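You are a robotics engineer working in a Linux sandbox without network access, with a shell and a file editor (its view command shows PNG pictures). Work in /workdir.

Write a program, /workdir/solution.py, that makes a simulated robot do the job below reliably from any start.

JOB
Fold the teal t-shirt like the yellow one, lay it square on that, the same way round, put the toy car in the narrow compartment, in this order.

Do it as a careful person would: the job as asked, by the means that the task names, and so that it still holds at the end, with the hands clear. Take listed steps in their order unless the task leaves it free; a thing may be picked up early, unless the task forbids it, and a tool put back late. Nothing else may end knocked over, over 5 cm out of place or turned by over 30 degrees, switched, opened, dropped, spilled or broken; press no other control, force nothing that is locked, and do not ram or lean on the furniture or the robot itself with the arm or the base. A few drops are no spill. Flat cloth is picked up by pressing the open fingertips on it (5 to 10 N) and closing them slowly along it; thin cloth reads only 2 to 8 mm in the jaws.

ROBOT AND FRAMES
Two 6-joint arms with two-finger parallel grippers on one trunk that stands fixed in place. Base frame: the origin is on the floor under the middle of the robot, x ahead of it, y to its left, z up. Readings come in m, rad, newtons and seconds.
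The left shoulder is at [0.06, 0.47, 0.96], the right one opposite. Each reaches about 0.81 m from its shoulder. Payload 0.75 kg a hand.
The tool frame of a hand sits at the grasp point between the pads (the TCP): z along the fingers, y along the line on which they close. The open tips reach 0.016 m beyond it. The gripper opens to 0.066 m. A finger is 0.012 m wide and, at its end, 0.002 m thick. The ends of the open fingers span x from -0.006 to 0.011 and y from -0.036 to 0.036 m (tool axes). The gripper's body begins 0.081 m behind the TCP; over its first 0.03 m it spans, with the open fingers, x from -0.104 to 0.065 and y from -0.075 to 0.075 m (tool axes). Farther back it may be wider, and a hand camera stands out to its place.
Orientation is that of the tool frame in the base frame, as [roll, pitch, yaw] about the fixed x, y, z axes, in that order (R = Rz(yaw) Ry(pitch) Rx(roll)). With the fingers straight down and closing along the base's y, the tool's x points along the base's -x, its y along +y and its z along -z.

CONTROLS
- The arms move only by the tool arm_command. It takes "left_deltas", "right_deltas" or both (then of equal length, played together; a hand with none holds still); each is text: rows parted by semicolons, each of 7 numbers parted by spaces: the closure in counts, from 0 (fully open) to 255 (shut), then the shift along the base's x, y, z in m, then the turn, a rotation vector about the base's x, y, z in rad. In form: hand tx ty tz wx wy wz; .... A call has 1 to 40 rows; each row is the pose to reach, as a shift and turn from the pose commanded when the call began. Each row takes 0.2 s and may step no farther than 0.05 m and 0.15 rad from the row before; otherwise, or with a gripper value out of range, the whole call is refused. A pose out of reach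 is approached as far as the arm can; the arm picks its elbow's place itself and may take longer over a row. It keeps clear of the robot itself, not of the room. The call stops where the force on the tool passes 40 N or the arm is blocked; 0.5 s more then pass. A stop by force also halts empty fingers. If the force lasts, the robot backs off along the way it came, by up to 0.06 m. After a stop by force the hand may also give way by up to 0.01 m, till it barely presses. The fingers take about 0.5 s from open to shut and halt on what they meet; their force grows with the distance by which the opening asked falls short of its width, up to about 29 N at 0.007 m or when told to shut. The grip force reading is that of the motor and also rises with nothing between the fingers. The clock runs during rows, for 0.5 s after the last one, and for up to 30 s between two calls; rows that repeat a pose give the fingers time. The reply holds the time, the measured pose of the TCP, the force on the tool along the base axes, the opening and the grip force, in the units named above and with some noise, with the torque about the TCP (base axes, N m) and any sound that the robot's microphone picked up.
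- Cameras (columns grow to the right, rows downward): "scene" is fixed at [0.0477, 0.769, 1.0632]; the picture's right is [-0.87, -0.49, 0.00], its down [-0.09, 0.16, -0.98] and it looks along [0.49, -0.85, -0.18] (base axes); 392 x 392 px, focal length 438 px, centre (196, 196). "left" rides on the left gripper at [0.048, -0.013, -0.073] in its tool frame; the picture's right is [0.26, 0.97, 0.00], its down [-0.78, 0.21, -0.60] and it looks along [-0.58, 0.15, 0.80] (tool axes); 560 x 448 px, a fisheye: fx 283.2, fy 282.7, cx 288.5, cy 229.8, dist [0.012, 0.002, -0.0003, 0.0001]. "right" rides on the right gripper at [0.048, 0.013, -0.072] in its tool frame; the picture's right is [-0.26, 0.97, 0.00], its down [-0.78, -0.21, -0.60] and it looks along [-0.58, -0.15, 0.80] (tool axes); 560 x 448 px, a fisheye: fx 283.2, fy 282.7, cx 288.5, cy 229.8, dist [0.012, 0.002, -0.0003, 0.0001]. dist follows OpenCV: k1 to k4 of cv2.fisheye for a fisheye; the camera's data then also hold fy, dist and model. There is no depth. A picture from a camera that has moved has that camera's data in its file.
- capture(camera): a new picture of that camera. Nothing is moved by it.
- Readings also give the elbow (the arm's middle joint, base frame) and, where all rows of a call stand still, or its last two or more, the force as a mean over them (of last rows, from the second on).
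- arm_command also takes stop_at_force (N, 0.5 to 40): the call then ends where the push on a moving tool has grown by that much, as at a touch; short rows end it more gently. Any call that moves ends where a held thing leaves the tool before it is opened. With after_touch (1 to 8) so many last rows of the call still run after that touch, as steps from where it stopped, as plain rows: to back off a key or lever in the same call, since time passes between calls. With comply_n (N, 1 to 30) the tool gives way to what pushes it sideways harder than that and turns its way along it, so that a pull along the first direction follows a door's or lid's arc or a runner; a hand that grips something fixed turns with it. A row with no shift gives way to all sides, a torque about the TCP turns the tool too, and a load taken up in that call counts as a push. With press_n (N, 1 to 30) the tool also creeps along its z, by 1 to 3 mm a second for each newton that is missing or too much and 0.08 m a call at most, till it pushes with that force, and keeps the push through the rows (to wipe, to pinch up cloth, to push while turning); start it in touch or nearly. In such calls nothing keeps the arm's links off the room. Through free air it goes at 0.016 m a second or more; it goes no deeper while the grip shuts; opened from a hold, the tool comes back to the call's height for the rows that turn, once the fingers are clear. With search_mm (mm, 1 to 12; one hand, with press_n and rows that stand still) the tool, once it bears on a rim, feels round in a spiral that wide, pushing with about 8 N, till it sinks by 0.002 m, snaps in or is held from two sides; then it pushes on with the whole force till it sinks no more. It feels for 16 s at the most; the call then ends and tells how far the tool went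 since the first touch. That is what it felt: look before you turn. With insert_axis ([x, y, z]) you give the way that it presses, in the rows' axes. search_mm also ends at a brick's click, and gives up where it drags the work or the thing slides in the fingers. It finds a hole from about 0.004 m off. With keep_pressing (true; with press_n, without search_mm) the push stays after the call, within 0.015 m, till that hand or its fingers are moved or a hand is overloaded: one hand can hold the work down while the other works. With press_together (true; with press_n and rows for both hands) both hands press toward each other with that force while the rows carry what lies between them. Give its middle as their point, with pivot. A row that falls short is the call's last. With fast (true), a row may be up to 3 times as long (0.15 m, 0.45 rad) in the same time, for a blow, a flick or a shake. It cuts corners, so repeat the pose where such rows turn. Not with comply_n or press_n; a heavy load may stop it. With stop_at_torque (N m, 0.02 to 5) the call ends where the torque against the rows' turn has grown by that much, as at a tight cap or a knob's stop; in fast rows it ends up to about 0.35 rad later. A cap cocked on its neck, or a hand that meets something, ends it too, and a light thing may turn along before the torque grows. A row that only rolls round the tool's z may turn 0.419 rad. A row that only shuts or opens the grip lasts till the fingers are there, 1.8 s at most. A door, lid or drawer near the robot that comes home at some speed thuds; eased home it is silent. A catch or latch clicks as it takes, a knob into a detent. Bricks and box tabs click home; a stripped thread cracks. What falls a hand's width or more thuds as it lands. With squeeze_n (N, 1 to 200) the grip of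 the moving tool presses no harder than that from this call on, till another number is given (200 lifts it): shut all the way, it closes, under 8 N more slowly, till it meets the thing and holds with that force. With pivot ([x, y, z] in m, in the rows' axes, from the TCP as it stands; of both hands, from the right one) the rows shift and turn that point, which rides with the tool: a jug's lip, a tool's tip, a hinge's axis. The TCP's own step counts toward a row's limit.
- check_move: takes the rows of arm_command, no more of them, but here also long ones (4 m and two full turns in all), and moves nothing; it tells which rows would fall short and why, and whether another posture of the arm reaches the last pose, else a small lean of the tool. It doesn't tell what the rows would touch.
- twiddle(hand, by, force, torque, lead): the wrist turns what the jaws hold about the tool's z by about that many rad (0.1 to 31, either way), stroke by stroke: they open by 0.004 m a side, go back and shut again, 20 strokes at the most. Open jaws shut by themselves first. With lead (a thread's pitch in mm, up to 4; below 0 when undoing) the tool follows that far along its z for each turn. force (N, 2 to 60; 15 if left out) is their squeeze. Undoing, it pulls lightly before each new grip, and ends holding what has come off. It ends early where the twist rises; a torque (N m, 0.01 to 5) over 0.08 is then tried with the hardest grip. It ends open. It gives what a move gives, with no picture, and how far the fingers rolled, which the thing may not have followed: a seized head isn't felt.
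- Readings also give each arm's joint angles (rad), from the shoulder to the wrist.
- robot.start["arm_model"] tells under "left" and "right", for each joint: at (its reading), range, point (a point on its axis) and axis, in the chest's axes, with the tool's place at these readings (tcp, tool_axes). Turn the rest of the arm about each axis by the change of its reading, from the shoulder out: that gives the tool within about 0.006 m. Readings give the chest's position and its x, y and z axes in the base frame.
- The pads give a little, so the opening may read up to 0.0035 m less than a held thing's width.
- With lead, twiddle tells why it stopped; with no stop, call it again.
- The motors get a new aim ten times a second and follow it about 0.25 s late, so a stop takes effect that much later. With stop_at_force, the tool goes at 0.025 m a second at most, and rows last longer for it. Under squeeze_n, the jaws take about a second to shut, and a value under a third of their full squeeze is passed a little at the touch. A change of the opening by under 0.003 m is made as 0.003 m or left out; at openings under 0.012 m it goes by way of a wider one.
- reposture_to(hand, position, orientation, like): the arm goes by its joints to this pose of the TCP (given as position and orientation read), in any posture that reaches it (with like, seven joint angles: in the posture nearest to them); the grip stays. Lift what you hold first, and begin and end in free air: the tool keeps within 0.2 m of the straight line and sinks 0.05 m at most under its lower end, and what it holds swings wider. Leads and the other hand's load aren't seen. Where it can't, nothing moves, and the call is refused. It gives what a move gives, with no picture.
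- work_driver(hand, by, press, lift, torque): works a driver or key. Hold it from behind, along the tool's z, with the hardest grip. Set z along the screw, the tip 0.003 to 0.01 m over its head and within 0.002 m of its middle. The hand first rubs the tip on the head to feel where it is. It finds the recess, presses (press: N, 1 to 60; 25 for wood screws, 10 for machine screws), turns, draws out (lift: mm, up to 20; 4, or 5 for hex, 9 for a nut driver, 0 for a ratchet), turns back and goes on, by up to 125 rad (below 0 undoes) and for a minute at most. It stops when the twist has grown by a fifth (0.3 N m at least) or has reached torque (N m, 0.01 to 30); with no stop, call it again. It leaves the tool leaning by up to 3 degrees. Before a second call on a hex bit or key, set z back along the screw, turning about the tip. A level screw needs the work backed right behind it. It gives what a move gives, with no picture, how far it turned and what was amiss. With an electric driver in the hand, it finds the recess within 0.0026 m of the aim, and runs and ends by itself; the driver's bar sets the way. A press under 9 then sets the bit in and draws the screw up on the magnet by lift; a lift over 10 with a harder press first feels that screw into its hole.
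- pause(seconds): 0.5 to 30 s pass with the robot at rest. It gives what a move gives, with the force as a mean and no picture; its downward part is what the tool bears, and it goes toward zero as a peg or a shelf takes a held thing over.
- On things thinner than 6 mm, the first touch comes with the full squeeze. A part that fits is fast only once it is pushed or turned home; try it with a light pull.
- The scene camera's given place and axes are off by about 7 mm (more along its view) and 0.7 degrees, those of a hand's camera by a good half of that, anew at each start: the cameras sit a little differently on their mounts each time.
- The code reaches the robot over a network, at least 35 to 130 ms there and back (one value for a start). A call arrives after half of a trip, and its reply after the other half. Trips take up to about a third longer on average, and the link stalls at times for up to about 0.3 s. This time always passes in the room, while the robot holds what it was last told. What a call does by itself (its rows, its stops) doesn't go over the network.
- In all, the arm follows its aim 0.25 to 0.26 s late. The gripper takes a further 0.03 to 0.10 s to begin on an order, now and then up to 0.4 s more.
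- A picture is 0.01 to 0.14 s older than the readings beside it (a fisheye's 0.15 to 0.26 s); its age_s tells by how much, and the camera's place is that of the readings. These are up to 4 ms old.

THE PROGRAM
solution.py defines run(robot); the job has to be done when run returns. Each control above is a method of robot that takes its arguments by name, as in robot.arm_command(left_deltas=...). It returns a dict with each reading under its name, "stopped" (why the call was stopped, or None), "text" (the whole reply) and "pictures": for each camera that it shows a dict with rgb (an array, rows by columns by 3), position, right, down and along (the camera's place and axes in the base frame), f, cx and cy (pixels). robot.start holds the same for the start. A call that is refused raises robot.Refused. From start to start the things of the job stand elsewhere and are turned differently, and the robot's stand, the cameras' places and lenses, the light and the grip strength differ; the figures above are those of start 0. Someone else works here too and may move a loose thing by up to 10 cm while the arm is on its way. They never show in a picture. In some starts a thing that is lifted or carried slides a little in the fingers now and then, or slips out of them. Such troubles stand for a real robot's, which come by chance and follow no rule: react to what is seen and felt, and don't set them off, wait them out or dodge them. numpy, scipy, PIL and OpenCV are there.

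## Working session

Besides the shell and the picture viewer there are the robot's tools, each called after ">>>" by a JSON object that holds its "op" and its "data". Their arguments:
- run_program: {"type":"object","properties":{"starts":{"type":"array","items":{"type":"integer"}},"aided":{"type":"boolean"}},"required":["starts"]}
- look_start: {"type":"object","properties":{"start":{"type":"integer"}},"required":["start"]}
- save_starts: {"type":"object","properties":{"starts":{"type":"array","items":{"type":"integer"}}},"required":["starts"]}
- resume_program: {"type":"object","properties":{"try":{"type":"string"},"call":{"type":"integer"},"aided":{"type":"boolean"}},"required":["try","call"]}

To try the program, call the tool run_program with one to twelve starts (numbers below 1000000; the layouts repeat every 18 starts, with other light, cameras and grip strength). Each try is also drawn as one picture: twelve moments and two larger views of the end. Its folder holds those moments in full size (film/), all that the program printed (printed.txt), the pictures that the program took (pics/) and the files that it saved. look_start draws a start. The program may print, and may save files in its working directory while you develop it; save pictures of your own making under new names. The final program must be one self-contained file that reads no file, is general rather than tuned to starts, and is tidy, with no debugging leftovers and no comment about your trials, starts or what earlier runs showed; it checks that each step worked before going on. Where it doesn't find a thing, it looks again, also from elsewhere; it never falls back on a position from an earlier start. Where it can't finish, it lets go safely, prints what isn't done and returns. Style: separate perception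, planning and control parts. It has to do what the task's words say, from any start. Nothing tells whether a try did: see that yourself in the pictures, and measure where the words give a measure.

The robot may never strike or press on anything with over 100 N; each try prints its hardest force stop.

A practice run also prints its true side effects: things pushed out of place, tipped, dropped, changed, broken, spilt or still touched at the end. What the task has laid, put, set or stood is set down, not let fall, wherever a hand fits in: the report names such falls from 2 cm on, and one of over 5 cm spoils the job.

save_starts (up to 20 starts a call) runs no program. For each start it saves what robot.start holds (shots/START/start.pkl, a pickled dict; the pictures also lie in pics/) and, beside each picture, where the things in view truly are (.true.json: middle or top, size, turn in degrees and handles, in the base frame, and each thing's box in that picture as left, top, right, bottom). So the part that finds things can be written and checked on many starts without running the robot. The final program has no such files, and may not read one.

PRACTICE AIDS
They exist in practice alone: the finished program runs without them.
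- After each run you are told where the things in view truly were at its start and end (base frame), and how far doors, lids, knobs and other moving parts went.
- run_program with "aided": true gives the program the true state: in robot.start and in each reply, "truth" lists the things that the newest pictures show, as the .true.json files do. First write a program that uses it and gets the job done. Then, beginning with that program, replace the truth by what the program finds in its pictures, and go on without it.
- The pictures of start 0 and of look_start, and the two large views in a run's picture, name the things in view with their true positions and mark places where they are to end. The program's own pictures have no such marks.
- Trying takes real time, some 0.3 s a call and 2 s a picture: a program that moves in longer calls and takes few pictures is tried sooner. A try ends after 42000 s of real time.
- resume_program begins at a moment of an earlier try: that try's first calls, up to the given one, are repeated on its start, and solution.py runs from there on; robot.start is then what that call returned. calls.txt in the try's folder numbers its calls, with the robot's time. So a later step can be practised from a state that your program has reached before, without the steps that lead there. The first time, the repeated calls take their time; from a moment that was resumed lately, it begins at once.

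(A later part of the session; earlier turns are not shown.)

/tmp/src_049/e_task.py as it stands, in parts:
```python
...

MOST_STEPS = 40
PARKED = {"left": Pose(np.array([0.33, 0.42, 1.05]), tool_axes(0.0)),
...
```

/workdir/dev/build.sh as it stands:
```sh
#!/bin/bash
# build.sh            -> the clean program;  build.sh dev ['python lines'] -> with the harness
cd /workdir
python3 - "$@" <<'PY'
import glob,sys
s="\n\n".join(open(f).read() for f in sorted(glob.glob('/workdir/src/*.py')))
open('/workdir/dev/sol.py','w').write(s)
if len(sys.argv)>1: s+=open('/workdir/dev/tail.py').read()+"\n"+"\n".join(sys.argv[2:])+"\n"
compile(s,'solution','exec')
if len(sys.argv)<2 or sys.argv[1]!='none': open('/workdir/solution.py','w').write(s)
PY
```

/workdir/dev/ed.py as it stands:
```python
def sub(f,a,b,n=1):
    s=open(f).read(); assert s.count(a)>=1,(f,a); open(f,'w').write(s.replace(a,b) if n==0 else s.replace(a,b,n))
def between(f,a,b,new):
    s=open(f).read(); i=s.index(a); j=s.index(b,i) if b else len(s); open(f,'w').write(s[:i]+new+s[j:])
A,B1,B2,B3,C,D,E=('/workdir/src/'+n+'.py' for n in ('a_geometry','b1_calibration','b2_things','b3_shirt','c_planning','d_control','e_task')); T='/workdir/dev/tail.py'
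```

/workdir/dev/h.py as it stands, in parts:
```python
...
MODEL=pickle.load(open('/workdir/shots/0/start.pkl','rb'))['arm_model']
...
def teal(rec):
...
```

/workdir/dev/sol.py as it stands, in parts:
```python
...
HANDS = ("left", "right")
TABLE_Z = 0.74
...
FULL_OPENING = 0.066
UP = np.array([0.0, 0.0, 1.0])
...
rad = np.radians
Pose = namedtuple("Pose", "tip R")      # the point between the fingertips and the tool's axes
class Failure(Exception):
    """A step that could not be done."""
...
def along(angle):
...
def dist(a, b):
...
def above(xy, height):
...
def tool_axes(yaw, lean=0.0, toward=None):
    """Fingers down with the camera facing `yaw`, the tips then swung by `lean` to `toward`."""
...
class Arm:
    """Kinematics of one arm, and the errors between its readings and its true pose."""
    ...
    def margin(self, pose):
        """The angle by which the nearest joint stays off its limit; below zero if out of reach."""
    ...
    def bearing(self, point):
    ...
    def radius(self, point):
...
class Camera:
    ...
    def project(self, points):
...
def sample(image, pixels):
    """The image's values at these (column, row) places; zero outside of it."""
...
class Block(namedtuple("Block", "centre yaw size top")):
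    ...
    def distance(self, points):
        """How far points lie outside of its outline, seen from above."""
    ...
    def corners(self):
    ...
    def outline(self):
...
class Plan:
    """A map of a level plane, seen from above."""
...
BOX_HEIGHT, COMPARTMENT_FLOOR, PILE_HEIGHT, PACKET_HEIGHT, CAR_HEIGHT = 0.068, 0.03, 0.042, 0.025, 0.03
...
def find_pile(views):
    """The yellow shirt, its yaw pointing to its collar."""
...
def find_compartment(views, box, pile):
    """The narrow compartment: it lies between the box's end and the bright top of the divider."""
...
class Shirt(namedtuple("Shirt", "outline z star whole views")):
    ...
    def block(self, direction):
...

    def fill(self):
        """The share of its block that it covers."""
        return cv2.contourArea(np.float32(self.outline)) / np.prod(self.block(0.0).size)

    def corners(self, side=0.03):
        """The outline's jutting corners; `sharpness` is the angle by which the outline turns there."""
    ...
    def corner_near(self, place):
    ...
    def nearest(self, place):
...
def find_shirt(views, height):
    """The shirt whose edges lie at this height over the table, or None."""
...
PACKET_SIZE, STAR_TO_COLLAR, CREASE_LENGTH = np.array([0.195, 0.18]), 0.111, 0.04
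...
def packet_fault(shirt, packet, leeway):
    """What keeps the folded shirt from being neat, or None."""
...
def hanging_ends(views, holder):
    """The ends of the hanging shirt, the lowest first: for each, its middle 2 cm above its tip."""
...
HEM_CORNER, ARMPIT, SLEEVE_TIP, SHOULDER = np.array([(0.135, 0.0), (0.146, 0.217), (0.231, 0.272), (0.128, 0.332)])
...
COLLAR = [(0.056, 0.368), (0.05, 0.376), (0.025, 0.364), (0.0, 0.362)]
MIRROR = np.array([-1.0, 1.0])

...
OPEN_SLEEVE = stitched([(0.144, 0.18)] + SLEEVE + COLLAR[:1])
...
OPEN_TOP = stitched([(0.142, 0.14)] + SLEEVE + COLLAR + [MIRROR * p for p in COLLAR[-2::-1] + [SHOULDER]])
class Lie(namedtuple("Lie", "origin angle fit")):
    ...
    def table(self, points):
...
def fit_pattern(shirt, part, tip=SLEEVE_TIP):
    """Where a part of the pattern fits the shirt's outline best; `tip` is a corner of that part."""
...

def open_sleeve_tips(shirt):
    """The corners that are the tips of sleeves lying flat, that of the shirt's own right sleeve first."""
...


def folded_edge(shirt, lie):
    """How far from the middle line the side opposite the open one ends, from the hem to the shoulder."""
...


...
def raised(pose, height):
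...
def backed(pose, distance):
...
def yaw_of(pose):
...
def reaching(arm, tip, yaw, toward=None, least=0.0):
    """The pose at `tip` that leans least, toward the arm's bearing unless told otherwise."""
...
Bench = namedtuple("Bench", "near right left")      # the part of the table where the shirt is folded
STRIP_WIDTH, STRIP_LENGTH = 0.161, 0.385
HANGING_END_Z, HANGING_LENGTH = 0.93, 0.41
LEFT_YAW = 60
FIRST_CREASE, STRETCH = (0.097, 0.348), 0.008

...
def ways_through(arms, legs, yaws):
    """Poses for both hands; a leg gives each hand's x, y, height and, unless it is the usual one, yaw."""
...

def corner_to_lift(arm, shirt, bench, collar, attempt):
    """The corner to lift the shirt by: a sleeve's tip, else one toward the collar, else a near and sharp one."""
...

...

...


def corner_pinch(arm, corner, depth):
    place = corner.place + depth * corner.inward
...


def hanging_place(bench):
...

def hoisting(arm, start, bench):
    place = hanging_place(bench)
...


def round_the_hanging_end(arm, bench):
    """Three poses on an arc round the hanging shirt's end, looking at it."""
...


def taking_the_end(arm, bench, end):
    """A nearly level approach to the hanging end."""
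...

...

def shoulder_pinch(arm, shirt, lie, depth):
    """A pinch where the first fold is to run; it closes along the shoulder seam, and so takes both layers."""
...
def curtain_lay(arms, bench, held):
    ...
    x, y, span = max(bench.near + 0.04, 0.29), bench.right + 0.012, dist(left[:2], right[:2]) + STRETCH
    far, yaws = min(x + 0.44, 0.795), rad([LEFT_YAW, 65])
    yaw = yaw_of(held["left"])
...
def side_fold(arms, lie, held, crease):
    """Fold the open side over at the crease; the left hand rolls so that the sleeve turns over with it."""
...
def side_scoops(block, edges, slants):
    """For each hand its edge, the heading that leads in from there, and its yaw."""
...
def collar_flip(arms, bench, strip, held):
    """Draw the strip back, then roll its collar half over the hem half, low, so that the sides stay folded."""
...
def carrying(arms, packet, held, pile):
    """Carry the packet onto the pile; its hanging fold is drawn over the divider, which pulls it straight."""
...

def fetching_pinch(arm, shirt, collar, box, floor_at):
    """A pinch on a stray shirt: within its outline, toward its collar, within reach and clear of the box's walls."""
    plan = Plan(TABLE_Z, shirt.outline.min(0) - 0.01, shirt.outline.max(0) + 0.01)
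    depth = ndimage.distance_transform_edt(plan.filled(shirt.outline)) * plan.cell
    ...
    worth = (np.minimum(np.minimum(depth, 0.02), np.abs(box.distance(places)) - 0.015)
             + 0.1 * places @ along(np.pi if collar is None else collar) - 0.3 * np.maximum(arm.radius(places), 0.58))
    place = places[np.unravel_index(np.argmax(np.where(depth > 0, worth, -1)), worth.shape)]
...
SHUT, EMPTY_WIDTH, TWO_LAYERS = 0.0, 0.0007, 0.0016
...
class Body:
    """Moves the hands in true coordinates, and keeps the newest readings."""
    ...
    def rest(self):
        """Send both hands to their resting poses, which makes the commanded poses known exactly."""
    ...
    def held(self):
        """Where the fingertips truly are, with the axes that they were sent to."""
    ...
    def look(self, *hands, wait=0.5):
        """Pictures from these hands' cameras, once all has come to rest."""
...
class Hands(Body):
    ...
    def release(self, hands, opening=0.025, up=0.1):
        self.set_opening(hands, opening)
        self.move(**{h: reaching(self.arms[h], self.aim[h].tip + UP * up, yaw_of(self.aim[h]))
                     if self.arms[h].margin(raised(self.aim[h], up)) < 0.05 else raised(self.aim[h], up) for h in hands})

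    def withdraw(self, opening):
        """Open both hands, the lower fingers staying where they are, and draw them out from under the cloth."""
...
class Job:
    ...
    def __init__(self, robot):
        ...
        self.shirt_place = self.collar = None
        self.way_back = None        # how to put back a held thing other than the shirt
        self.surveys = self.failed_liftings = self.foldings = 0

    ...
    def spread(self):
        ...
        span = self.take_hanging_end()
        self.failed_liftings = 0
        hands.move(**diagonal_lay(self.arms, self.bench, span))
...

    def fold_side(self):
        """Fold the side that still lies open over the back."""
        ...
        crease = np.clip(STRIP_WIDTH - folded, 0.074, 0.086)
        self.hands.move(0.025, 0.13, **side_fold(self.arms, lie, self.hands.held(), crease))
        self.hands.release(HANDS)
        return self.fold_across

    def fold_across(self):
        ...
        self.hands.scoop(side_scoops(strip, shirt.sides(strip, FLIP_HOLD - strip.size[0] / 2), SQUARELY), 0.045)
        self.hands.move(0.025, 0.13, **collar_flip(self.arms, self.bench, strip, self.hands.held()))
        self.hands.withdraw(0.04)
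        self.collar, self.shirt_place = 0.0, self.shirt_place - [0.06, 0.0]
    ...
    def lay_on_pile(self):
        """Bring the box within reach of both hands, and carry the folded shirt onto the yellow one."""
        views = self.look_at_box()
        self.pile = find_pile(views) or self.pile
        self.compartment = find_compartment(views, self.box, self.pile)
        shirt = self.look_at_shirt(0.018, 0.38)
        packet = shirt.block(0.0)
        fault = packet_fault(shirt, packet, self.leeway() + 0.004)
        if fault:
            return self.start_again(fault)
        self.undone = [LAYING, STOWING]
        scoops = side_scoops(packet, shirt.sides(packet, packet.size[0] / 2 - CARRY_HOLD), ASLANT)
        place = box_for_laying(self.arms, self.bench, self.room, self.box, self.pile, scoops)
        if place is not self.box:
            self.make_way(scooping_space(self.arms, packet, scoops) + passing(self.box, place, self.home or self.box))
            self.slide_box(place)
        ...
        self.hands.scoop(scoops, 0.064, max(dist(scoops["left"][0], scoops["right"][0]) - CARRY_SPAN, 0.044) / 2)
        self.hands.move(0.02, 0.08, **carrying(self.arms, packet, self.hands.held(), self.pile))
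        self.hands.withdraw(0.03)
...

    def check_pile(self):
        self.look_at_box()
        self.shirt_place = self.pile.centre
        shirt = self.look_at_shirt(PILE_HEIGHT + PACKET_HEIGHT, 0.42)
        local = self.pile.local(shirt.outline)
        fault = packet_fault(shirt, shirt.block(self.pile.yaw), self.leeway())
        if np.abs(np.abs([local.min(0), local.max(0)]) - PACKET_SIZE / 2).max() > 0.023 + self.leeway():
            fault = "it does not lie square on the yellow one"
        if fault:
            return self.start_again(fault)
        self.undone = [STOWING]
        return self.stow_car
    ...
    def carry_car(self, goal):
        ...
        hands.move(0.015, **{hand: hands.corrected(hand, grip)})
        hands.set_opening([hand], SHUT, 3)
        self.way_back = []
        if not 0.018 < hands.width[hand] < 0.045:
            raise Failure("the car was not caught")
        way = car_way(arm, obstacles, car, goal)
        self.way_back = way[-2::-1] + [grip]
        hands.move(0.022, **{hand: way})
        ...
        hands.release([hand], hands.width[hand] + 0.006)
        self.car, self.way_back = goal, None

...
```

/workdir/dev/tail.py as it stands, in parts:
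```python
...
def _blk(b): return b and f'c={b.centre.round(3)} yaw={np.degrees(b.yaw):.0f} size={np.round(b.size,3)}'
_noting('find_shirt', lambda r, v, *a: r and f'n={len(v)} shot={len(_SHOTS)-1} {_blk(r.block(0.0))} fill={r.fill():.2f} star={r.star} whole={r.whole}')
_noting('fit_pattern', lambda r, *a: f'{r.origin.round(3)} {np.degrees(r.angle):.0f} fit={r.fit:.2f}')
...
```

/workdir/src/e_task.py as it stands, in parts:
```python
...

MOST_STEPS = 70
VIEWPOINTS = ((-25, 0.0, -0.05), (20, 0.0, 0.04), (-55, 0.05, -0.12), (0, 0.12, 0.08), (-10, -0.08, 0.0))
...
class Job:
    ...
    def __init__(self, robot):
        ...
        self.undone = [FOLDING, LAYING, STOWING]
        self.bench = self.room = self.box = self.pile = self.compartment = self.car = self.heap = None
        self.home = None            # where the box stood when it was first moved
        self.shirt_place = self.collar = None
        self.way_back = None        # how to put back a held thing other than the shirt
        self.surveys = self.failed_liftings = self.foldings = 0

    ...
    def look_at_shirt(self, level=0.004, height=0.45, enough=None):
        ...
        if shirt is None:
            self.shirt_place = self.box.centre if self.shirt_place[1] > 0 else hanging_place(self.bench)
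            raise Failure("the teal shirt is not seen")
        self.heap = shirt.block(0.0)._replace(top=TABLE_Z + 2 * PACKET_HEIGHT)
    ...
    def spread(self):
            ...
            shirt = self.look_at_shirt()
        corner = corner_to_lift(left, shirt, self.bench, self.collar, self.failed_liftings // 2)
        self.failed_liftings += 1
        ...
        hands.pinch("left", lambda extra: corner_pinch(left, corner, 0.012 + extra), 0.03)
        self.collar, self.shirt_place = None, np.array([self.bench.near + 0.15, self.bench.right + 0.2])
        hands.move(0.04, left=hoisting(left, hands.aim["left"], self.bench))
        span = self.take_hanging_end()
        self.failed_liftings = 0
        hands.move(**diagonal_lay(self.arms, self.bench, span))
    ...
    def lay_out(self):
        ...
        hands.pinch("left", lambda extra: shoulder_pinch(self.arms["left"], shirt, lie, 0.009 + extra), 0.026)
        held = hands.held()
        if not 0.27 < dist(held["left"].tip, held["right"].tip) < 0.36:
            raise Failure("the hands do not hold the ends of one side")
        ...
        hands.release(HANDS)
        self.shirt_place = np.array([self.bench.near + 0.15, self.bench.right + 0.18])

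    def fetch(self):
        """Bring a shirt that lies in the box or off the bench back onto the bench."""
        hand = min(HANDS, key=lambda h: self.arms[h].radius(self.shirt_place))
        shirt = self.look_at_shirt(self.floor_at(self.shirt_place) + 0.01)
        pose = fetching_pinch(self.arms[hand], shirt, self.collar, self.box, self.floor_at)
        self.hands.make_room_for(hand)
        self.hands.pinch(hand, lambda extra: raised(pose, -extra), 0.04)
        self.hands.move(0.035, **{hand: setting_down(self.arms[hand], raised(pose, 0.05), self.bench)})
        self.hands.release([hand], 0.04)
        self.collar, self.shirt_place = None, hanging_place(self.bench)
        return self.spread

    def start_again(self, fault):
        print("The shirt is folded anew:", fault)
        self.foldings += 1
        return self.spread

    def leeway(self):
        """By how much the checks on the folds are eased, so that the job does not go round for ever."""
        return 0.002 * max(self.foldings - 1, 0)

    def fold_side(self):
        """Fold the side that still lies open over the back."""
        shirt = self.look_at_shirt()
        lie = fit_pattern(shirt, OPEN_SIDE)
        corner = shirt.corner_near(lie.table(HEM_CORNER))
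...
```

```bash
cd /workdir; cp -r src dev/src055; cd dev; python3 - <<'EOF'
from ed import *
sub(B3,'''    def fill(self):
        """The share of its block that it covers."""
        return cv2.contourArea(np.float32(self.outline)) / np.prod(self.block(0.0).size)

''','')
sub(T,' fill={r.fill():.2f}','')
between(B3,'def open_sleeve_tips','def folded_edge','''def front_is_up(shirt, lie):
    """Whether the print shows or, as that may be covered, the dark seam of the front's deep neckline."""
    spokes = along(rad(np.linspace(-150, -30, 49))).T
    arcs = NECK + np.multiply.outer(NECK_RADIUS + np.array([-0.005, 0.0, 0.005]), spokes)
    darkness = []
    for view in shirt.views:
        light = np.log(cv2.GaussianBlur(view.rgb[..., 1].astype(np.float32), (0, 0), 0.7) + 4)
        for shift in itertools.product(np.linspace(-0.006, 0.006, 13), repeat=2):
            pixels = view.project(np.insert(lie.table(arcs + shift), 2, shirt.z, axis=2))
            inner, seam, outer = sample(light, pixels).reshape(3, 7, 7).mean(2)
            darkness.append(np.sort(np.minimum(inner, outer) - seam)[1])
    return shirt.star is not None or max(darkness) > 0.022


def open_sleeves(shirt):
    """Places near the tips of sleeves that lie flat, that on the shirt's own right sleeve first."""
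    places = []
    for side in (np.ones(2), MIRROR) if shirt.star is None else (MIRROR, np.ones(2)):
        lie = fit_pattern(shirt, OPEN_SLEEVE * side, SLEEVE_TIP * side)
        tip = shirt.corner_near(lie.table(SLEEVE_TIP * side))
        if lie.fit > 0.92 and tip:
            places.append(tip._replace(place=shirt.nearest(lie.table((0.75 * SLEEVE_TIP + 0.25 * SHOULDER) * side))))
    return places


''')
sub(B3,'MIRROR = np.array([-1.0, 1.0])','NECK, NECK_RADIUS = np.array([0.0, 0.367]), 0.055\nMIRROR = np.array([-1.0, 1.0])')

sub(C,'LEFT_YAW = 60\n','')
sub(C,'rad([LEFT_YAW, 65])','rad([60, 65])')
between(C,'def corner_to_lift','def corner_pinch','''def corner_to_lift(arm, shirt, bench, direction, attempt):
    """The corner to lift the shirt by: a sleeve's, else a sharp one that lies in this direction or near the arm."""
    def usable(corner):
        return (arm.margin(raised(corner_pinch(arm, corner, 0.012), -0.015)) > 0.03
                and corner.place[0] > bench.near + 0.005 and bench.right - 0.03 < corner.place[1] < bench.left)

    def rank(corner):
        remoteness = arm.radius(corner.place) if direction is None else -corner.place @ along(direction)
        return remoteness + (corner.sharpness < rad(60))

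    choice = list(filter(usable, open_sleeves(shirt) + sorted(shirt.corners(), key=rank)))
    return choice[attempt % len(choice)] if choice else None


''')
between(C,'def hoisting','def round_the_hanging_end','''def holding_up(arm, place):
    return reaching(arm, np.append(place, HANGING_END_Z + HANGING_LENGTH), arm.bearing(place), least=rad(60))


def hoisting(arm, start, bench):
    place = hanging_place(bench)
    halfway = reaching(arm, np.append((start.tip[:2] + place) / 2, 1.1), arm.bearing(place), least=rad(30))
    return [raised(start, 0.04), halfway, holding_up(arm, place)]


''')
between(C,'def taking_the_end','def shoulder_pinch','''def taking_the_end(arm, bench, end, swing):
    """A nearly level approach to the hanging end, swung off the arm's bearing by this angle."""
    poses = [Pose(end, tool_axes(arm.bearing(hanging_place(bench)) + swing, rad(lean))) for lean in (78, 70, 62, 54)]
    return max(([backed(pose, distance) for distance in (0.06, 0.02, -0.008)] for pose in poses),
               key=lambda way: min(0.05, *map(arm.margin, way)))


def diagonal_lay(arms, bench, span, spare):
    """Stretch the shirt between the hands, then lay it down while drawing it to the near edge, with room to spare."""
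    x = max(min(bench.near + 0.015, 0.36) + spare, 0.27)
    y = min(bench.right + 0.05, bench.left - max(span, 0.41))
    start = hanging_place(bench)[0] + 0.03
    legs = [((start, y + 0.03 + 0.73 * span, 0.26 + 0.58 * span), (start, y + 0.03, 0.26))]
    legs += [((x + ahead, y + span - 0.02, height), (x + ahead, y, height))
             for ahead, height in ((0.23, 0.335), (0.275, 0.305), (0.195, 0.215), (0.035, 0.06), (0.0, 0.02))]
    return ways_through(arms, legs, rad([-45, 60]))


def setting_down(arm, start, bench):
    """A way that lays cloth, which hangs from one hand, down on the bench."""
    place = hanging_place(bench)
    out = along(arm.bearing(place))
    legs = [((2 * start.tip[:2] + place) / 3, 0.38), (place, 0.42), (place + 0.05 * out, 0.27),
            (place - 0.1 * out, 0.03)]
    return [reaching(arm, above(*leg), arm.bearing(place)) for leg in legs]


''')
sub(C,'HANGING_END_Z, HANGING_LENGTH = 0.93, 0.41','HANGING_END_Z, HANGING_LENGTH, LEVEL_REACH = 0.93, 0.41, 0.725')

sub(E,'MOST_STEPS = 70','MOST_STEPS = 40')
sub(E,'''        self.shirt_place = self.collar = None
''','''        self.shirt_place = None
        self.collar = None          # the heading of the collar on the shirt that is being folded
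        self.loose_end = None       # the heading in which a good corner to lift it by is to be sought
''')
sub(E,'self.surveys = self.failed_liftings = self.foldings = 0','self.surveys = self.failed_liftings = self.spreadings = self.foldings = 0')
sub(E,'''            self.shirt_place = self.box.centre if self.shirt_place[1] > 0 else hanging_place(self.bench)
''','''            self.heap = None
            self.shirt_place = self.box.centre if self.shirt_place[1] > 0 else hanging_place(self.bench)
''')
between(E,'        corner = corner_to_lift(left','        held = hands.held()\n        if not 0.27','''        corner = corner_to_lift(left, shirt, self.bench, self.loose_end, self.failed_liftings)
        if corner is None:
            return self.fetch
        self.failed_liftings += 1
        hands.travel(FULL_OPENING, right=round_the_hanging_end(self.arms["right"], self.bench)[0])
        hands.pinch("left", lambda extra: corner_pinch(left, corner, 0.012 + extra), 0.03)
        self.loose_end, self.shirt_place = None, np.array([self.bench.near + 0.15, self.bench.right + 0.2])
        hands.move(0.04, left=hoisting(left, hands.aim["left"], self.bench))
        span = self.take_hanging_end()
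        self.failed_liftings, self.spreadings = 0, self.spreadings + 1
        hands.move(**diagonal_lay(self.arms, self.bench, span, 0.035 * self.disturbed))
        hands.release(["left"], 0.03)
        self.loose_end = rad((-110, 0, 40)[self.spreadings % 3])
        self.lay_out()
        return self.fold_side

    def take_hanging_end(self):
        """Take the hanging shirt's lowest end with the right hand; gives the length between the hands."""
        hands, arm = self.hands, self.arms["right"]
        arc = round_the_hanging_end(arm, self.bench)
        for higher, swing in ((-0.003, -35), (0.003, 15), (0.015, -35)):
            views = hands.look("right", wait=1.0)
            hands.move(0.04, 0.13, right=arc[1:])
            holder = hands.pose("left").tip
            ends = hanging_ends(views + hands.look("right"), holder)
            if ends:
                end = max(ends, key=lambda end: dist(end, holder)) + higher * UP
                if dist(end, holder) < 0.7 * HANGING_LENGTH:
                    raise Failure("the shirt does not fall open")
                hands.move(0.03, opening=0.055, right=taking_the_end(arm, self.bench, self.hand_over(end), rad(swing)))
                hands.set_opening(["right"], SHUT, 2)
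                if hands.holding["right"]:
                    return dist(holder, end)
                hands.move(opening=0.055, right=backed(hands.aim["right"], 0.08))
            hands.move(0.04, 0.13, FULL_OPENING, right=arc[1::-1])
        raise Failure("the shirt's hanging end was not caught")

    def hand_over(self, end):
        """Bring the hanging end within the right hand's reach; gives where it then is."""
        hands, arm = self.hands, self.arms["right"]
        if arm.radius(end) < LEVEL_REACH:
            return end
        holder, shift = hands.pose("left").tip, (LEVEL_REACH - 0.02 - arm.radius(end)) * along(arm.bearing(end))
        hands.move(0.01, left=holding_up(self.arms["left"], holder[:2] + shift))
        hands.look(wait=1.0)
        return end + hands.pose("left").tip - holder

    def lay_out(self):
        """Take the shoulder above the hem corner that the right hand holds, and lay the shirt on its front."""
        hands = self.hands
        shirt = self.look_at_shirt(enough=lambda shirt: shirt.star is not None or len(shirt.views) > 1)
        lie = fit_pattern(shirt, OPEN_TOP)
        if lie.fit < 0.8 or dist(lie.table(HEM_CORNER), hands.pose("right").tip[:2]) > 0.09:
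            raise Failure("the shirt has not come to lie open")
        if not front_is_up(shirt, lie):
            raise Failure("the shirt has come to lie on its front")
        hands.pinch("left", lambda extra: shoulder_pinch(self.arms["left"], shirt, lie, 0.012 + extra), 0.026)
''')
between(E,'    def fetch(self)','    def leeway','''    def fetch(self):
        """Bring a shirt that lies in the box or off the bench back onto the bench."""
        hand = min(HANDS, key=lambda h: self.arms[h].radius(self.shirt_place))
        shirt = self.look_at_shirt(self.floor_at(self.shirt_place) + 0.01)
        pose = fetching_pinch(self.arms[hand], shirt, self.loose_end, self.box, self.floor_at)
        self.hands.make_room_for(hand)
        self.hands.pinch(hand, lambda extra: raised(pose, -extra), 0.04)
        self.hands.move(**{hand: raised(pose, 0.06)})
        self.set_down(hand)
        return self.spread

    def set_down(self, hand):
        """Lay the shirt, which hangs from this hand, on the bench."""
        arm = self.arms[hand]
        self.shirt_place = hanging_place(self.bench)
        self.loose_end = arm.bearing(self.shirt_place) + np.pi
        self.hands.move(0.035, **{hand: setting_down(arm, self.hands.aim[hand], self.bench)})
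        self.hands.release([hand], 0.04, 0.14)

    def start_again(self, fault):
        print("The shirt is folded anew:", fault)
        self.foldings, self.loose_end, self.disturbed = self.foldings + 1, self.collar + rad(45), True
        return self.spread

''')
sub(E,'''        self.shirt_place = np.array([self.bench.near + 0.15, self.bench.right + 0.18])
''','''        self.collar, self.shirt_place = np.pi / 2, np.array([self.bench.near + 0.15, self.bench.right + 0.18])
''')
EOF
sed -n '/def let_go/,/def tidy_up/p' ../src/e_task.py
```

```text
    def let_go(self):
        """Set down what the hands hold, and send them to rest."""
        hands, way_back, self.way_back = self.hands, self.way_back, None
        holding = [h for h in HANDS if hands.holding[h]]
        hands.holding = {h: False for h in HANDS}
        for action in (lambda: hands.release([h for h in HANDS if h not in holding[:1]], 0.04),
                       lambda: hands.move(**{h: setting_down(self.arms[h], hands.aim[h], self.bench)
                                             if way_back is None else way_back for h in holding[:1]}),
                       lambda: hands.release(holding[:1], 0.04, 0.14), hands.rest):
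            try:
                action()
            except (Failure, self.robot.Refused) as trouble:
                print("Trouble in letting go:", trouble)

    def tidy_up(self):
```

```bash
cd /workdir/dev; python3 - <<'EOF'
from ed import *
between(C,'def diagonal_lay','    y = min(bench.right + 0.05','''def diagonal_lay(arms, bench, span, farthest):
    """Stretch the shirt between the hands, then lay it down while drawing it toward the robot."""
    x = min(bench.near + 0.05, farthest)
''')
sub(E,'self.surveys = self.failed_liftings = self.spreadings = self.foldings = 0','self.surveys = self.liftings = self.failed_liftings = self.foldings = 0')
sub(E,'        self.failed_liftings += 1\n','        self.liftings, self.failed_liftings = self.liftings + 1, self.failed_liftings + 1\n')
sub(E,'self.failed_liftings, self.spreadings = 0, self.spreadings + 1','self.failed_liftings = 0')
sub(E,'0.035 * self.disturbed','EASY_LAY_X if self.liftings == 1 else FARTHEST_LAY_X')
sub(E,'rad((-110, 0, 40)[self.spreadings % 3])','rad((40, -110, 0)[self.liftings % 3])')
sub(C,'FIRST_CREASE, STRETCH','EASY_LAY_X, FARTHEST_LAY_X = 0.352, 0.395       # where the shirt may lie for the left hand to reach its shoulder\nFIRST_CREASE, STRETCH')
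sub(E,'self.foldings, self.loose_end, self.disturbed = self.foldings + 1, self.collar + rad(45), True','self.foldings, self.loose_end = self.foldings + 1, self.collar + rad(45)')
sub(E,'self.way_back = None        # how to put back a held thing other than the shirt','self.way_back = {}          # for each hand, how to put back what it holds')
between(E,'    def let_go','    def tidy_up','''    def let_go(self):
        """Set down what the hands hold, and send them to rest."""
        hands = self.hands
        holding = [h for h in HANDS if hands.holding[h]][:1]
        hands.holding = {h: False for h in HANDS}
        for action in (lambda: hands.release([h for h in HANDS if h not in holding], 0.04),
                       lambda: holding and self.put_down(*holding), hands.rest):
            try:
                action()
            except (Failure, self.robot.Refused) as trouble:
                print("Trouble in letting go:", trouble)
        self.way_back = {}

    def put_down(self, hand):
        """Put what this hand holds back where it was taken, else on the bench."""
        hands, pose = self.hands, self.hands.aim[hand]
        on_the_table = self.heap and self.heap.centre[0] > self.bench.near + 0.05
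        if hand in self.way_back:
            hands.move(**{hand: self.way_back[hand]})
        elif on_the_table and pose.tip[2] < TABLE_Z + 0.06:
            hands.move(**{hand: Pose(np.maximum(pose.tip, [self.bench.near + 0.03, -1.0, 0.0]), pose.R)})
        else:
            self.shirt_place = hanging_place(self.bench)
            self.loose_end = self.arms[hand].bearing(self.shirt_place) + np.pi
            hands.move(0.035, **{hand: setting_down(self.arms[hand], pose, self.bench)})
        hands.release([hand], max(hands.width[hand] + 0.006, 0.04), 0.14)

''')
between(E,'        self.hands.move(**{hand: raised(pose, 0.06)})','    def start_again','''        self.hands.move(**{hand: raised(pose, 0.07)})
        self.put_down(hand)
        return self.spread

''')
# way_back users
sub(E,'''        hands.set_opening([hand], SHUT, 3)
        self.way_back = []''','''        hands.set_opening([hand], SHUT, 3)
        self.way_back = {hand: []}''')
sub(E,'self.way_back = way[-2::-1] + [grip]','self.way_back = {hand: way[-2::-1] + [grip]}')
sub(E,'self.car, self.way_back = goal, None','self.car, self.way_back = goal, {}')
sub(E,'''        self.way_back = []
        if not hands.holding["right"]''','''        self.way_back = {"right": []}
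        if not hands.holding["right"]''')
sub(E,'''        self.way_back = None
        self.box_is_at''','''        self.way_back = {}
        self.box_is_at''')
sub(E,'''        self.hands.move(0.025, 0.13, **side_fold(self.arms, lie, self.hands.held(), crease))
        self.hands.release(HANDS)
''','''        self.fold(side_fold(self.arms, lie, self.hands.held(), crease))
        self.hands.release(HANDS)
''')
sub(E,'''        self.hands.move(0.025, 0.13, **collar_flip(self.arms, self.bench, strip, self.hands.held()))
''','''        self.fold(collar_flip(self.arms, self.bench, strip, self.hands.held()))
''')
sub(E,'''    def fold_side(self):''','''    def fold(self, ways):
        """Make a fold with both hands; should one lose its hold, the other lays the cloth back."""
        self.way_back = {h: raised(pose, 0.015) for h, pose in self.hands.held().items()}
        self.hands.move(0.025, 0.13, **ways)
        self.way_back = {}

    def fold_side(self):''')
between(E,'        views = self.look_at_box()\n        self.pile = find_pile','        scoops = side_scoops(packet','''        shirt = self.look_at_shirt(0.018, 0.38)
        packet = shirt.block(0.0)
        fault = packet_fault(shirt, packet, self.leeway() + 0.004)
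        if fault or self.box.distance(packet.centre) < 0.05:
            return self.start_again(fault or "it has slid onto the box")
        self.undone = [LAYING, STOWING]
        views = self.look_at_box()
        self.pile = find_pile(views) or self.pile
        self.compartment = find_compartment(views, self.box, self.pile)
''')
sub(E,'''        self.hands.move(0.02, 0.08, **carrying(''','''        self.shirt_place = self.pile.centre
        self.hands.move(0.02, 0.08, **carrying(''')
between(E,'    def check_pile','        self.undone = [STOWING]','''    def check_pile(self):
        shirt = self.look_at_shirt(PILE_HEIGHT + PACKET_HEIGHT, 0.42)
        fault = packet_fault(shirt, shirt.block(self.pile.yaw), self.leeway())
        if fault:
            return self.start_again(fault)
        self.look_at_box()
        local = self.pile.local(shirt.outline)
        if np.abs(np.abs([local.min(0), local.max(0)]) - PACKET_SIZE / 2).max() > 0.023 + self.leeway():
            return self.start_again("it does not lie square on the yellow one")
''')
between(C,'def fetching_pinch','    plan = Plan(TABLE_Z, shirt.outline.min','''def fetching_pinch(arm, shirt, direction, box, floor_at):
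    """A pinch on a stray shirt: within its outline, toward a direction, within reach and clear of the box's walls."""
''')
sub(C,'along(np.pi if collar is None else collar) - 0.3 * np.maximum(arm.radius(places), 0.58))','along(direction or np.pi) - 0.3 * np.maximum(arm.radius(places), 0.58))')
EOF
grep -n "way_back" ../src/e_task.py; ./build.sh none; python3 -m pyflakes sol.py 2>/dev/null | head; awk 'length>120{print FILENAME": "FNR}' ../src/*.py
```

```text
23:        self.way_back = {}          # for each hand, how to put back what it holds
242:        self.way_back = {h: raised(pose, 0.015) for h, pose in self.hands.held().items()}
244:        self.way_back = {}
348:        self.way_back = {hand: []}
352:        self.way_back = {hand: way[-2::-1] + [grip]}
356:        self.car, self.way_back = goal, {}
378:        self.way_back = {"right": []}
384:        self.way_back = {}
400:        self.way_back = {}
406:        if hand in self.way_back:
407:            hands.move(**{hand: self.way_back[hand]})
../src/d_control.py: 244
```

```bash
cd /workdir/dev; python3 - <<'EOF'
from ed import *
sub(E,'''        fault = packet_fault(shirt, packet, self.leeway() + 0.004)
        if fault or self.box.distance(packet.centre) < 0.05:
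            return self.start_again(fault or "it has slid onto the box")
''','''        if self.box.distance(packet.centre) < 0.05:
            return self.check_pile
        fault = packet_fault(shirt, packet, self.leeway() + 0.004)
        if fault:
            return self.start_again(fault)
''')
between(D,'        self.move(**{h: reaching(self.arms[h], self.aim[h].tip + UP * up','    def withdraw','''        poses = {h: raised(self.aim[h], up) for h in hands}
        self.move(**{h: pose if self.arms[h].margin(pose) > 0.05 else reaching(self.arms[h], pose.tip, yaw_of(pose))
                     for h, pose in poses.items()})

''')
open(T,'a').write('''
_noting('front_is_up', lambda r, *a: r)
_noting('open_sleeves', lambda r, *a: [c.place.round(3) for c in r])
_DROP = dict(armed=None, done=False)
def practise_drop(plan, hands, leg):
    """Open a hand part-way through a planned move, once, to get a crumpled shirt to practise on."""
    f = globals()[plan]
    def g(*a, **k):
        if not _DROP['done']: _DROP['armed'] = (hands, leg)
        return f(*a, **k)
    globals()[plan] = g
    inner = Body.move
    def _filmed_move(b, step=0.028, turn=0.1, opening=None, **ways):
        if not _DROP['armed']: return inner(b, step, turn, opening, **ways)
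        _DROP.update(armed=None, done=True)
        inner(b, step, turn, opening, **{h: w[:leg] for h, w in ways.items()})
        b.set_opening(hands, 0.03); note('DROP', plan, hands, leg)
        b.move(**{h: backed(b.aim[h], 0.03) for h in hands})
        raise Failure('a hand was opened for practice')
    Body.move = _filmed_move
def halt_at_side_fold():
    f = globals()['sleeve_pinch']
    def g(*a, **k):
        if _DROP['done']: raise Halt()
        return f(*a, **k)
    globals()['sleeve_pinch'] = g
START = int(os.getcwd().split('start')[-1]) if 'start' in os.getcwd() else -1
''')
EOF
./build.sh dev "
F={72:('hoisting',['left'],2),73:('diagonal_lay',['left'],2),74:('diagonal_lay',['right'],2),76:('curtain_lay',['left'],4),77:('curtain_lay',['right'],4),78:('side_fold',['left'],3),79:('side_fold',['right'],3),80:('collar_flip',['left'],4),81:('collar_flip',['right'],5),83:('carrying',['left'],3),85:('carrying',['right'],5),86:('carrying',['left','right'],5)}[START]
practise_drop(*F)
if F[0]!='side_fold': halt_at_side_fold()
OPTS['stop']=lambda name,hist: time.time()-_T0>4200 or (F[0]=='side_fold' and name=='lay_on_pile' and hist.count(name)>1)
"; awk 'length>120{print FILENAME": "FNR}' ../src/*.py; cat > t_x.py <<'EOF'
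from t_lies2 import *
bench=Bench(0.334,-0.05,0.469)
for i,x in enumerate(load('055_start58')):
    if i>30 and i<50: continue
    arms,V=views_of(x); sh=find_shirt(V,0.004); t=teal(x['shots'][0]); C=np.array(t['own_corners']+[t['neck']])[:,:2]; s=''
    for way in (None,rad(0),rad(40),rad(-110)):
        c=corner_to_lift(arms['left'],sh,bench,way,0); dd=np.linalg.norm(C-c.place,axis=1); s+=f' {dd.argmin()}({dd.min()*100:.0f})'
    lie=fit_pattern(sh,OPEN_TOP); t0=time.time(); f=front_is_up(sh,lie)
    print(i,len(open_sleeves(sh)),s,f'fit {lie.fit:.2f}',f,f'{time.time()-t0:.2f}')
EOF
python3 t_x.py
```

```text
0 0  3(1) 4(6) 4(5) 2(2) fit 0.50 False 0.11
1 0  4(4) 0(1) 4(5) 1(0) fit 0.64 False 0.11
2 0  2(4) 1(1) 2(4) 0(1) fit 0.60 False 0.10
3 0  3(1) 1(0) 1(0) 2(1) fit 0.66 False 0.10
4 0  3(1) 2(10) 3(1) 2(10) fit 0.60 False 0.11
5 0  3(1) 0(5) 0(5) 0(5) fit 0.54 False 0.10
6 1  2(3) 1(0) 2(3) 0(1) fit 0.61 False 0.12
7 0  2(1) 2(1) 2(1) 2(1) fit 0.49 False 0.10
8 0  2(1) 3(1) 2(1) 0(0) fit 0.84 False 0.11
9 0  2(1) 3(1) 2(1) 0(1) fit 0.89 False 0.11
10 1  3(2) 3(2) 3(2) 3(2) fit 0.93 False 0.11
11 0  3(0) 3(0) 3(0) 3(0) fit 0.46 False 0.10
12 1  2(2) 2(2) 2(2) 2(2) fit 1.00 True 0.10
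13 0  2(2) 4(3) 3(4) 4(3) fit 0.53 False 0.10
14 0  2(1) 3(6) 3(6) 4(2) fit 0.53 False 0.09
15 0  4(5) 0(4) 0(4) 3(1) fit 0.59 True 0.10
16 0  4(4) 4(4) 4(4) 4(4) fit 0.51 True 0.10
17 1  3(2) 3(2) 3(2) 3(2) fit 0.63 True 0.09
18 0  4(1) 3(1) 3(1) 2(6) fit 0.54 False 0.09
19 0  4(0) 3(1) 3(1) 1(8) fit 0.58 False 0.08
20 0  4(2) 3(1) 3(1) 0(10) fit 0.55 False 0.09
21 0  4(2) 3(1) 3(1) 0(9) fit 0.58 False 0.08
22 0  4(2) 3(1) 3(1) 0(10) fit 0.57 False 0.09
23 1  1(4) 1(4) 1(4) 1(4) fit 0.60 False 0.09
24 0  0(10) 3(1) 0(10) 4(1) fit 0.62 False 0.09
25 1  2(2) 2(2) 2(2) 2(2) fit 0.64 False 0.08
26 0  2(2) 0(8) 0(8) 2(2) fit 0.54 False 0.09
27 1  3(2) 3(2) 3(2) 3(2) fit 0.89 False 0.10
28 0  3(1) 3(1) 3(1) 1(9) fit 0.56 False 0.11
29 0  3(1) 1(1) 0(3) 2(8) fit 0.70 False 0.10
30 0  3(1) 1(0) 0(2) 2(8) fit 0.70 False 0.10
50 1  3(1) 0(1) 0(1) 0(1) fit 0.76 False 0.09
51 0  3(1) 0(0) 0(0) 2(0) fit 0.64 False 0.09
52 0  0(7) 0(7) 0(7) 0(7) fit 0.54 False 0.10
53 0  0(7) 0(7) 0(7) 0(7) fit 0.56 False 0.10
54 1  3(2) 3(2) 3(2) 3(2) fit 0.92 False 0.11
55 1  4(5) 2(3) 4(5) 1(0) fit 0.81 False 0.09
```

```bash
cd /workdir/dev; python3 - <<'EOF'
from ed import *
sub(C,'''(place + 0.05 * out, 0.27),
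            (place - 0.1 * out, 0.03)]''','''(place + 0.07 * out, 0.27),
            (place - 0.07 * out, 0.03)]''')
EOF
./build.sh dev "
F={72:('hoisting',['left'],2),73:('diagonal_lay',['left'],2),74:('diagonal_lay',['right'],2),76:('curtain_lay',['left'],4),77:('curtain_lay',['right'],4),78:('side_fold',['left'],3),79:('side_fold',['right'],3),80:('collar_flip',['left'],4),81:('collar_flip',['right'],5),83:('carrying',['left'],3),85:('carrying',['right'],5),86:('carrying',['left','right'],5)}[START]
practise_drop(*F)
if F[0]!='side_fold': halt_at_side_fold()
OPTS['stop']=lambda name,hist: time.time()-_T0>4200 or (F[0]=='side_fold' and name=='lay_on_pile' and hist.count(name)>1)
"; cat > t_m.py <<'EOF'
from h import *
arms={h:Arm(MODEL[h],np.array([0,0,0.96])) for h in HANDS}
L,R=arms['left'],arms['right']
for near,left in ((0.236,0.47),(0.28,0.32),(0.334,0.47),(0.384,0.42)):
    bench=Bench(near,min(-0.05,left-0.39),left); place=hanging_place(bench)
    print(near,{h:[round(arms[h].margin(p),2) for p in setting_down(arms[h],Pose(np.array(s),tool_axes(0)),bench)] for h,s in (('left',(0.78,0.29,1.1)),('right',(0.69,-0.04,1.07)))})
    for sw in (-35,15): print('   ',sw,[round(min(map(R.margin,taking_the_end(R,bench,np.append(R.shoulder[:2]+r*along(R.bearing(place)),z),rad(sw)))),2) for r in (0.66,0.705,0.725) for z in (0.89,0.95,1.03)])
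    for span in (0.3,0.41,0.46):
        w=diagonal_lay(arms,bench,span,0.395); print('   ',span,{h:round(min(map(arms[h].margin,w[h])),2) for h in HANDS})
EOF
python3 t_m.py
```

```text
0.236 {'left': [0.29, 0.28, 0.27, 0.67], 'right': [0.16, 0.23, 0.15, 0.15]}
    -35 [0.36, 0.48, 0.6, 0.22, 0.33, 0.43, 0.14, 0.24, 0.32]
    15 [0.31, 0.44, 0.32, 0.35, 0.35, 0.27, 0.29, 0.31, 0.25]
    0.3 {'left': 0.15, 'right': 0.21}
    0.41 {'left': 0.18, 'right': 0.21}
    0.46 {'left': 0.23, 'right': 0.21}
0.28 {'left': [0.25, 0.22, 0.15, 0.64], 'right': [0.24, 0.24, 0.25, 0.17]}
    -35 [0.36, 0.48, 0.6, 0.22, 0.33, 0.43, 0.14, 0.24, 0.32]
    15 [0.31, 0.44, 0.32, 0.35, 0.35, 0.27, 0.29, 0.31, 0.25]
    0.3 {'left': 0.2, 'right': 0.18}
    0.41 {'left': 0.2, 'right': 0.18}
    0.46 {'left': 0.19, 'right': 0.16}
0.334 {'left': [0.15, 0.26, 0.28, 0.57], 'right': [0.16, 0.23, 0.16, 0.18]}
    -35 [0.36, 0.48, 0.6, 0.22, 0.33, 0.43, 0.14, 0.24, 0.32]
    15 [0.31, 0.44, 0.32, 0.35, 0.35, 0.27, 0.29, 0.31, 0.25]
    0.3 {'left': 0.18, 'right': 0.17}
    0.41 {'left': 0.17, 'right': 0.17}
    0.46 {'left': 0.19, 'right': 0.17}
0.384 {'left': [0.18, 0.25, 0.17, 0.46], 'right': [0.26, 0.24, -0.1, 0.17]}
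    -35 [0.36, 0.48, 0.6, 0.22, 0.33, 0.43, 0.14, 0.24, 0.32]
    15 [0.31, 0.44, 0.32, 0.35, 0.35, 0.27, 0.29, 0.31, 0.25]
    0.3 {'left': 0.23, 'right': 0.17}
    0.41 {'left': 0.22, 'right': 0.17}
    0.46 {'left': 0.24, 'right': 0.16}
```

```bash
cd /workdir/dev; python3 - <<'EOF'
from ed import *
sub(C,'''    place = hanging_place(bench)
    out = along(arm.bearing(place))
''','''    out = along(arm.bearing(hanging_place(bench)))
    place = arm.shoulder[:2] + min(arm.radius(hanging_place(bench)), 0.7) * out
''')
EOF
python3 t_m.py | grep left.:..[0-9.]*,.0; cat > b56.sh <<'EOF'
./build.sh dev "
F={72:('hoisting',['left'],2),73:('diagonal_lay',['left'],2),74:('diagonal_lay',['right'],2),76:('curtain_lay',['left'],4),77:('curtain_lay',['right'],4),78:('side_fold',['left'],3),79:('side_fold',['right'],3),80:('collar_flip',['left'],4),81:('collar_flip',['right'],5),83:('carrying',['left'],3),85:('carrying',['right'],5),86:('carrying',['left','right'],5)}[START]
practise_drop(*F)
if F[0]!='side_fold': halt_at_side_fold()
OPTS['stop']=lambda name,hist: time.time()-_T0>4200 or (F[0]=='side_fold' and name=='lay_on_pile' and hist.count(name)>1)
"
EOF
bash b56.sh; tail -8 ../solution.py | cut -c1-150
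```

```text
0.236 {'left': [0.29, 0.28, 0.27, 0.67], 'right': [0.16, 0.23, 0.15, 0.15]}
0.28 {'left': [0.25, 0.22, 0.15, 0.64], 'right': [0.24, 0.24, 0.25, 0.17]}
0.334 {'left': [0.15, 0.26, 0.28, 0.57], 'right': [0.16, 0.21, 0.2, 0.18]}
0.384 {'left': [0.18, 0.25, 0.17, 0.46], 'right': [0.23, 0.21, 0.2, 0.18]}
START = int(os.getcwd().split('start')[-1]) if 'start' in os.getcwd() else -1


F={72:('hoisting',['left'],2),73:('diagonal_lay',['left'],2),74:('diagonal_lay',['right'],2),76:('curtain_lay',['left'],4),77:('curtain_lay',['right']
practise_drop(*F)
if F[0]!='side_fold': halt_at_side_fold()
OPTS['stop']=lambda name,hist: time.time()-_T0>4200 or (F[0]=='side_fold' and name=='lay_on_pile' and hist.count(name)>1)
```

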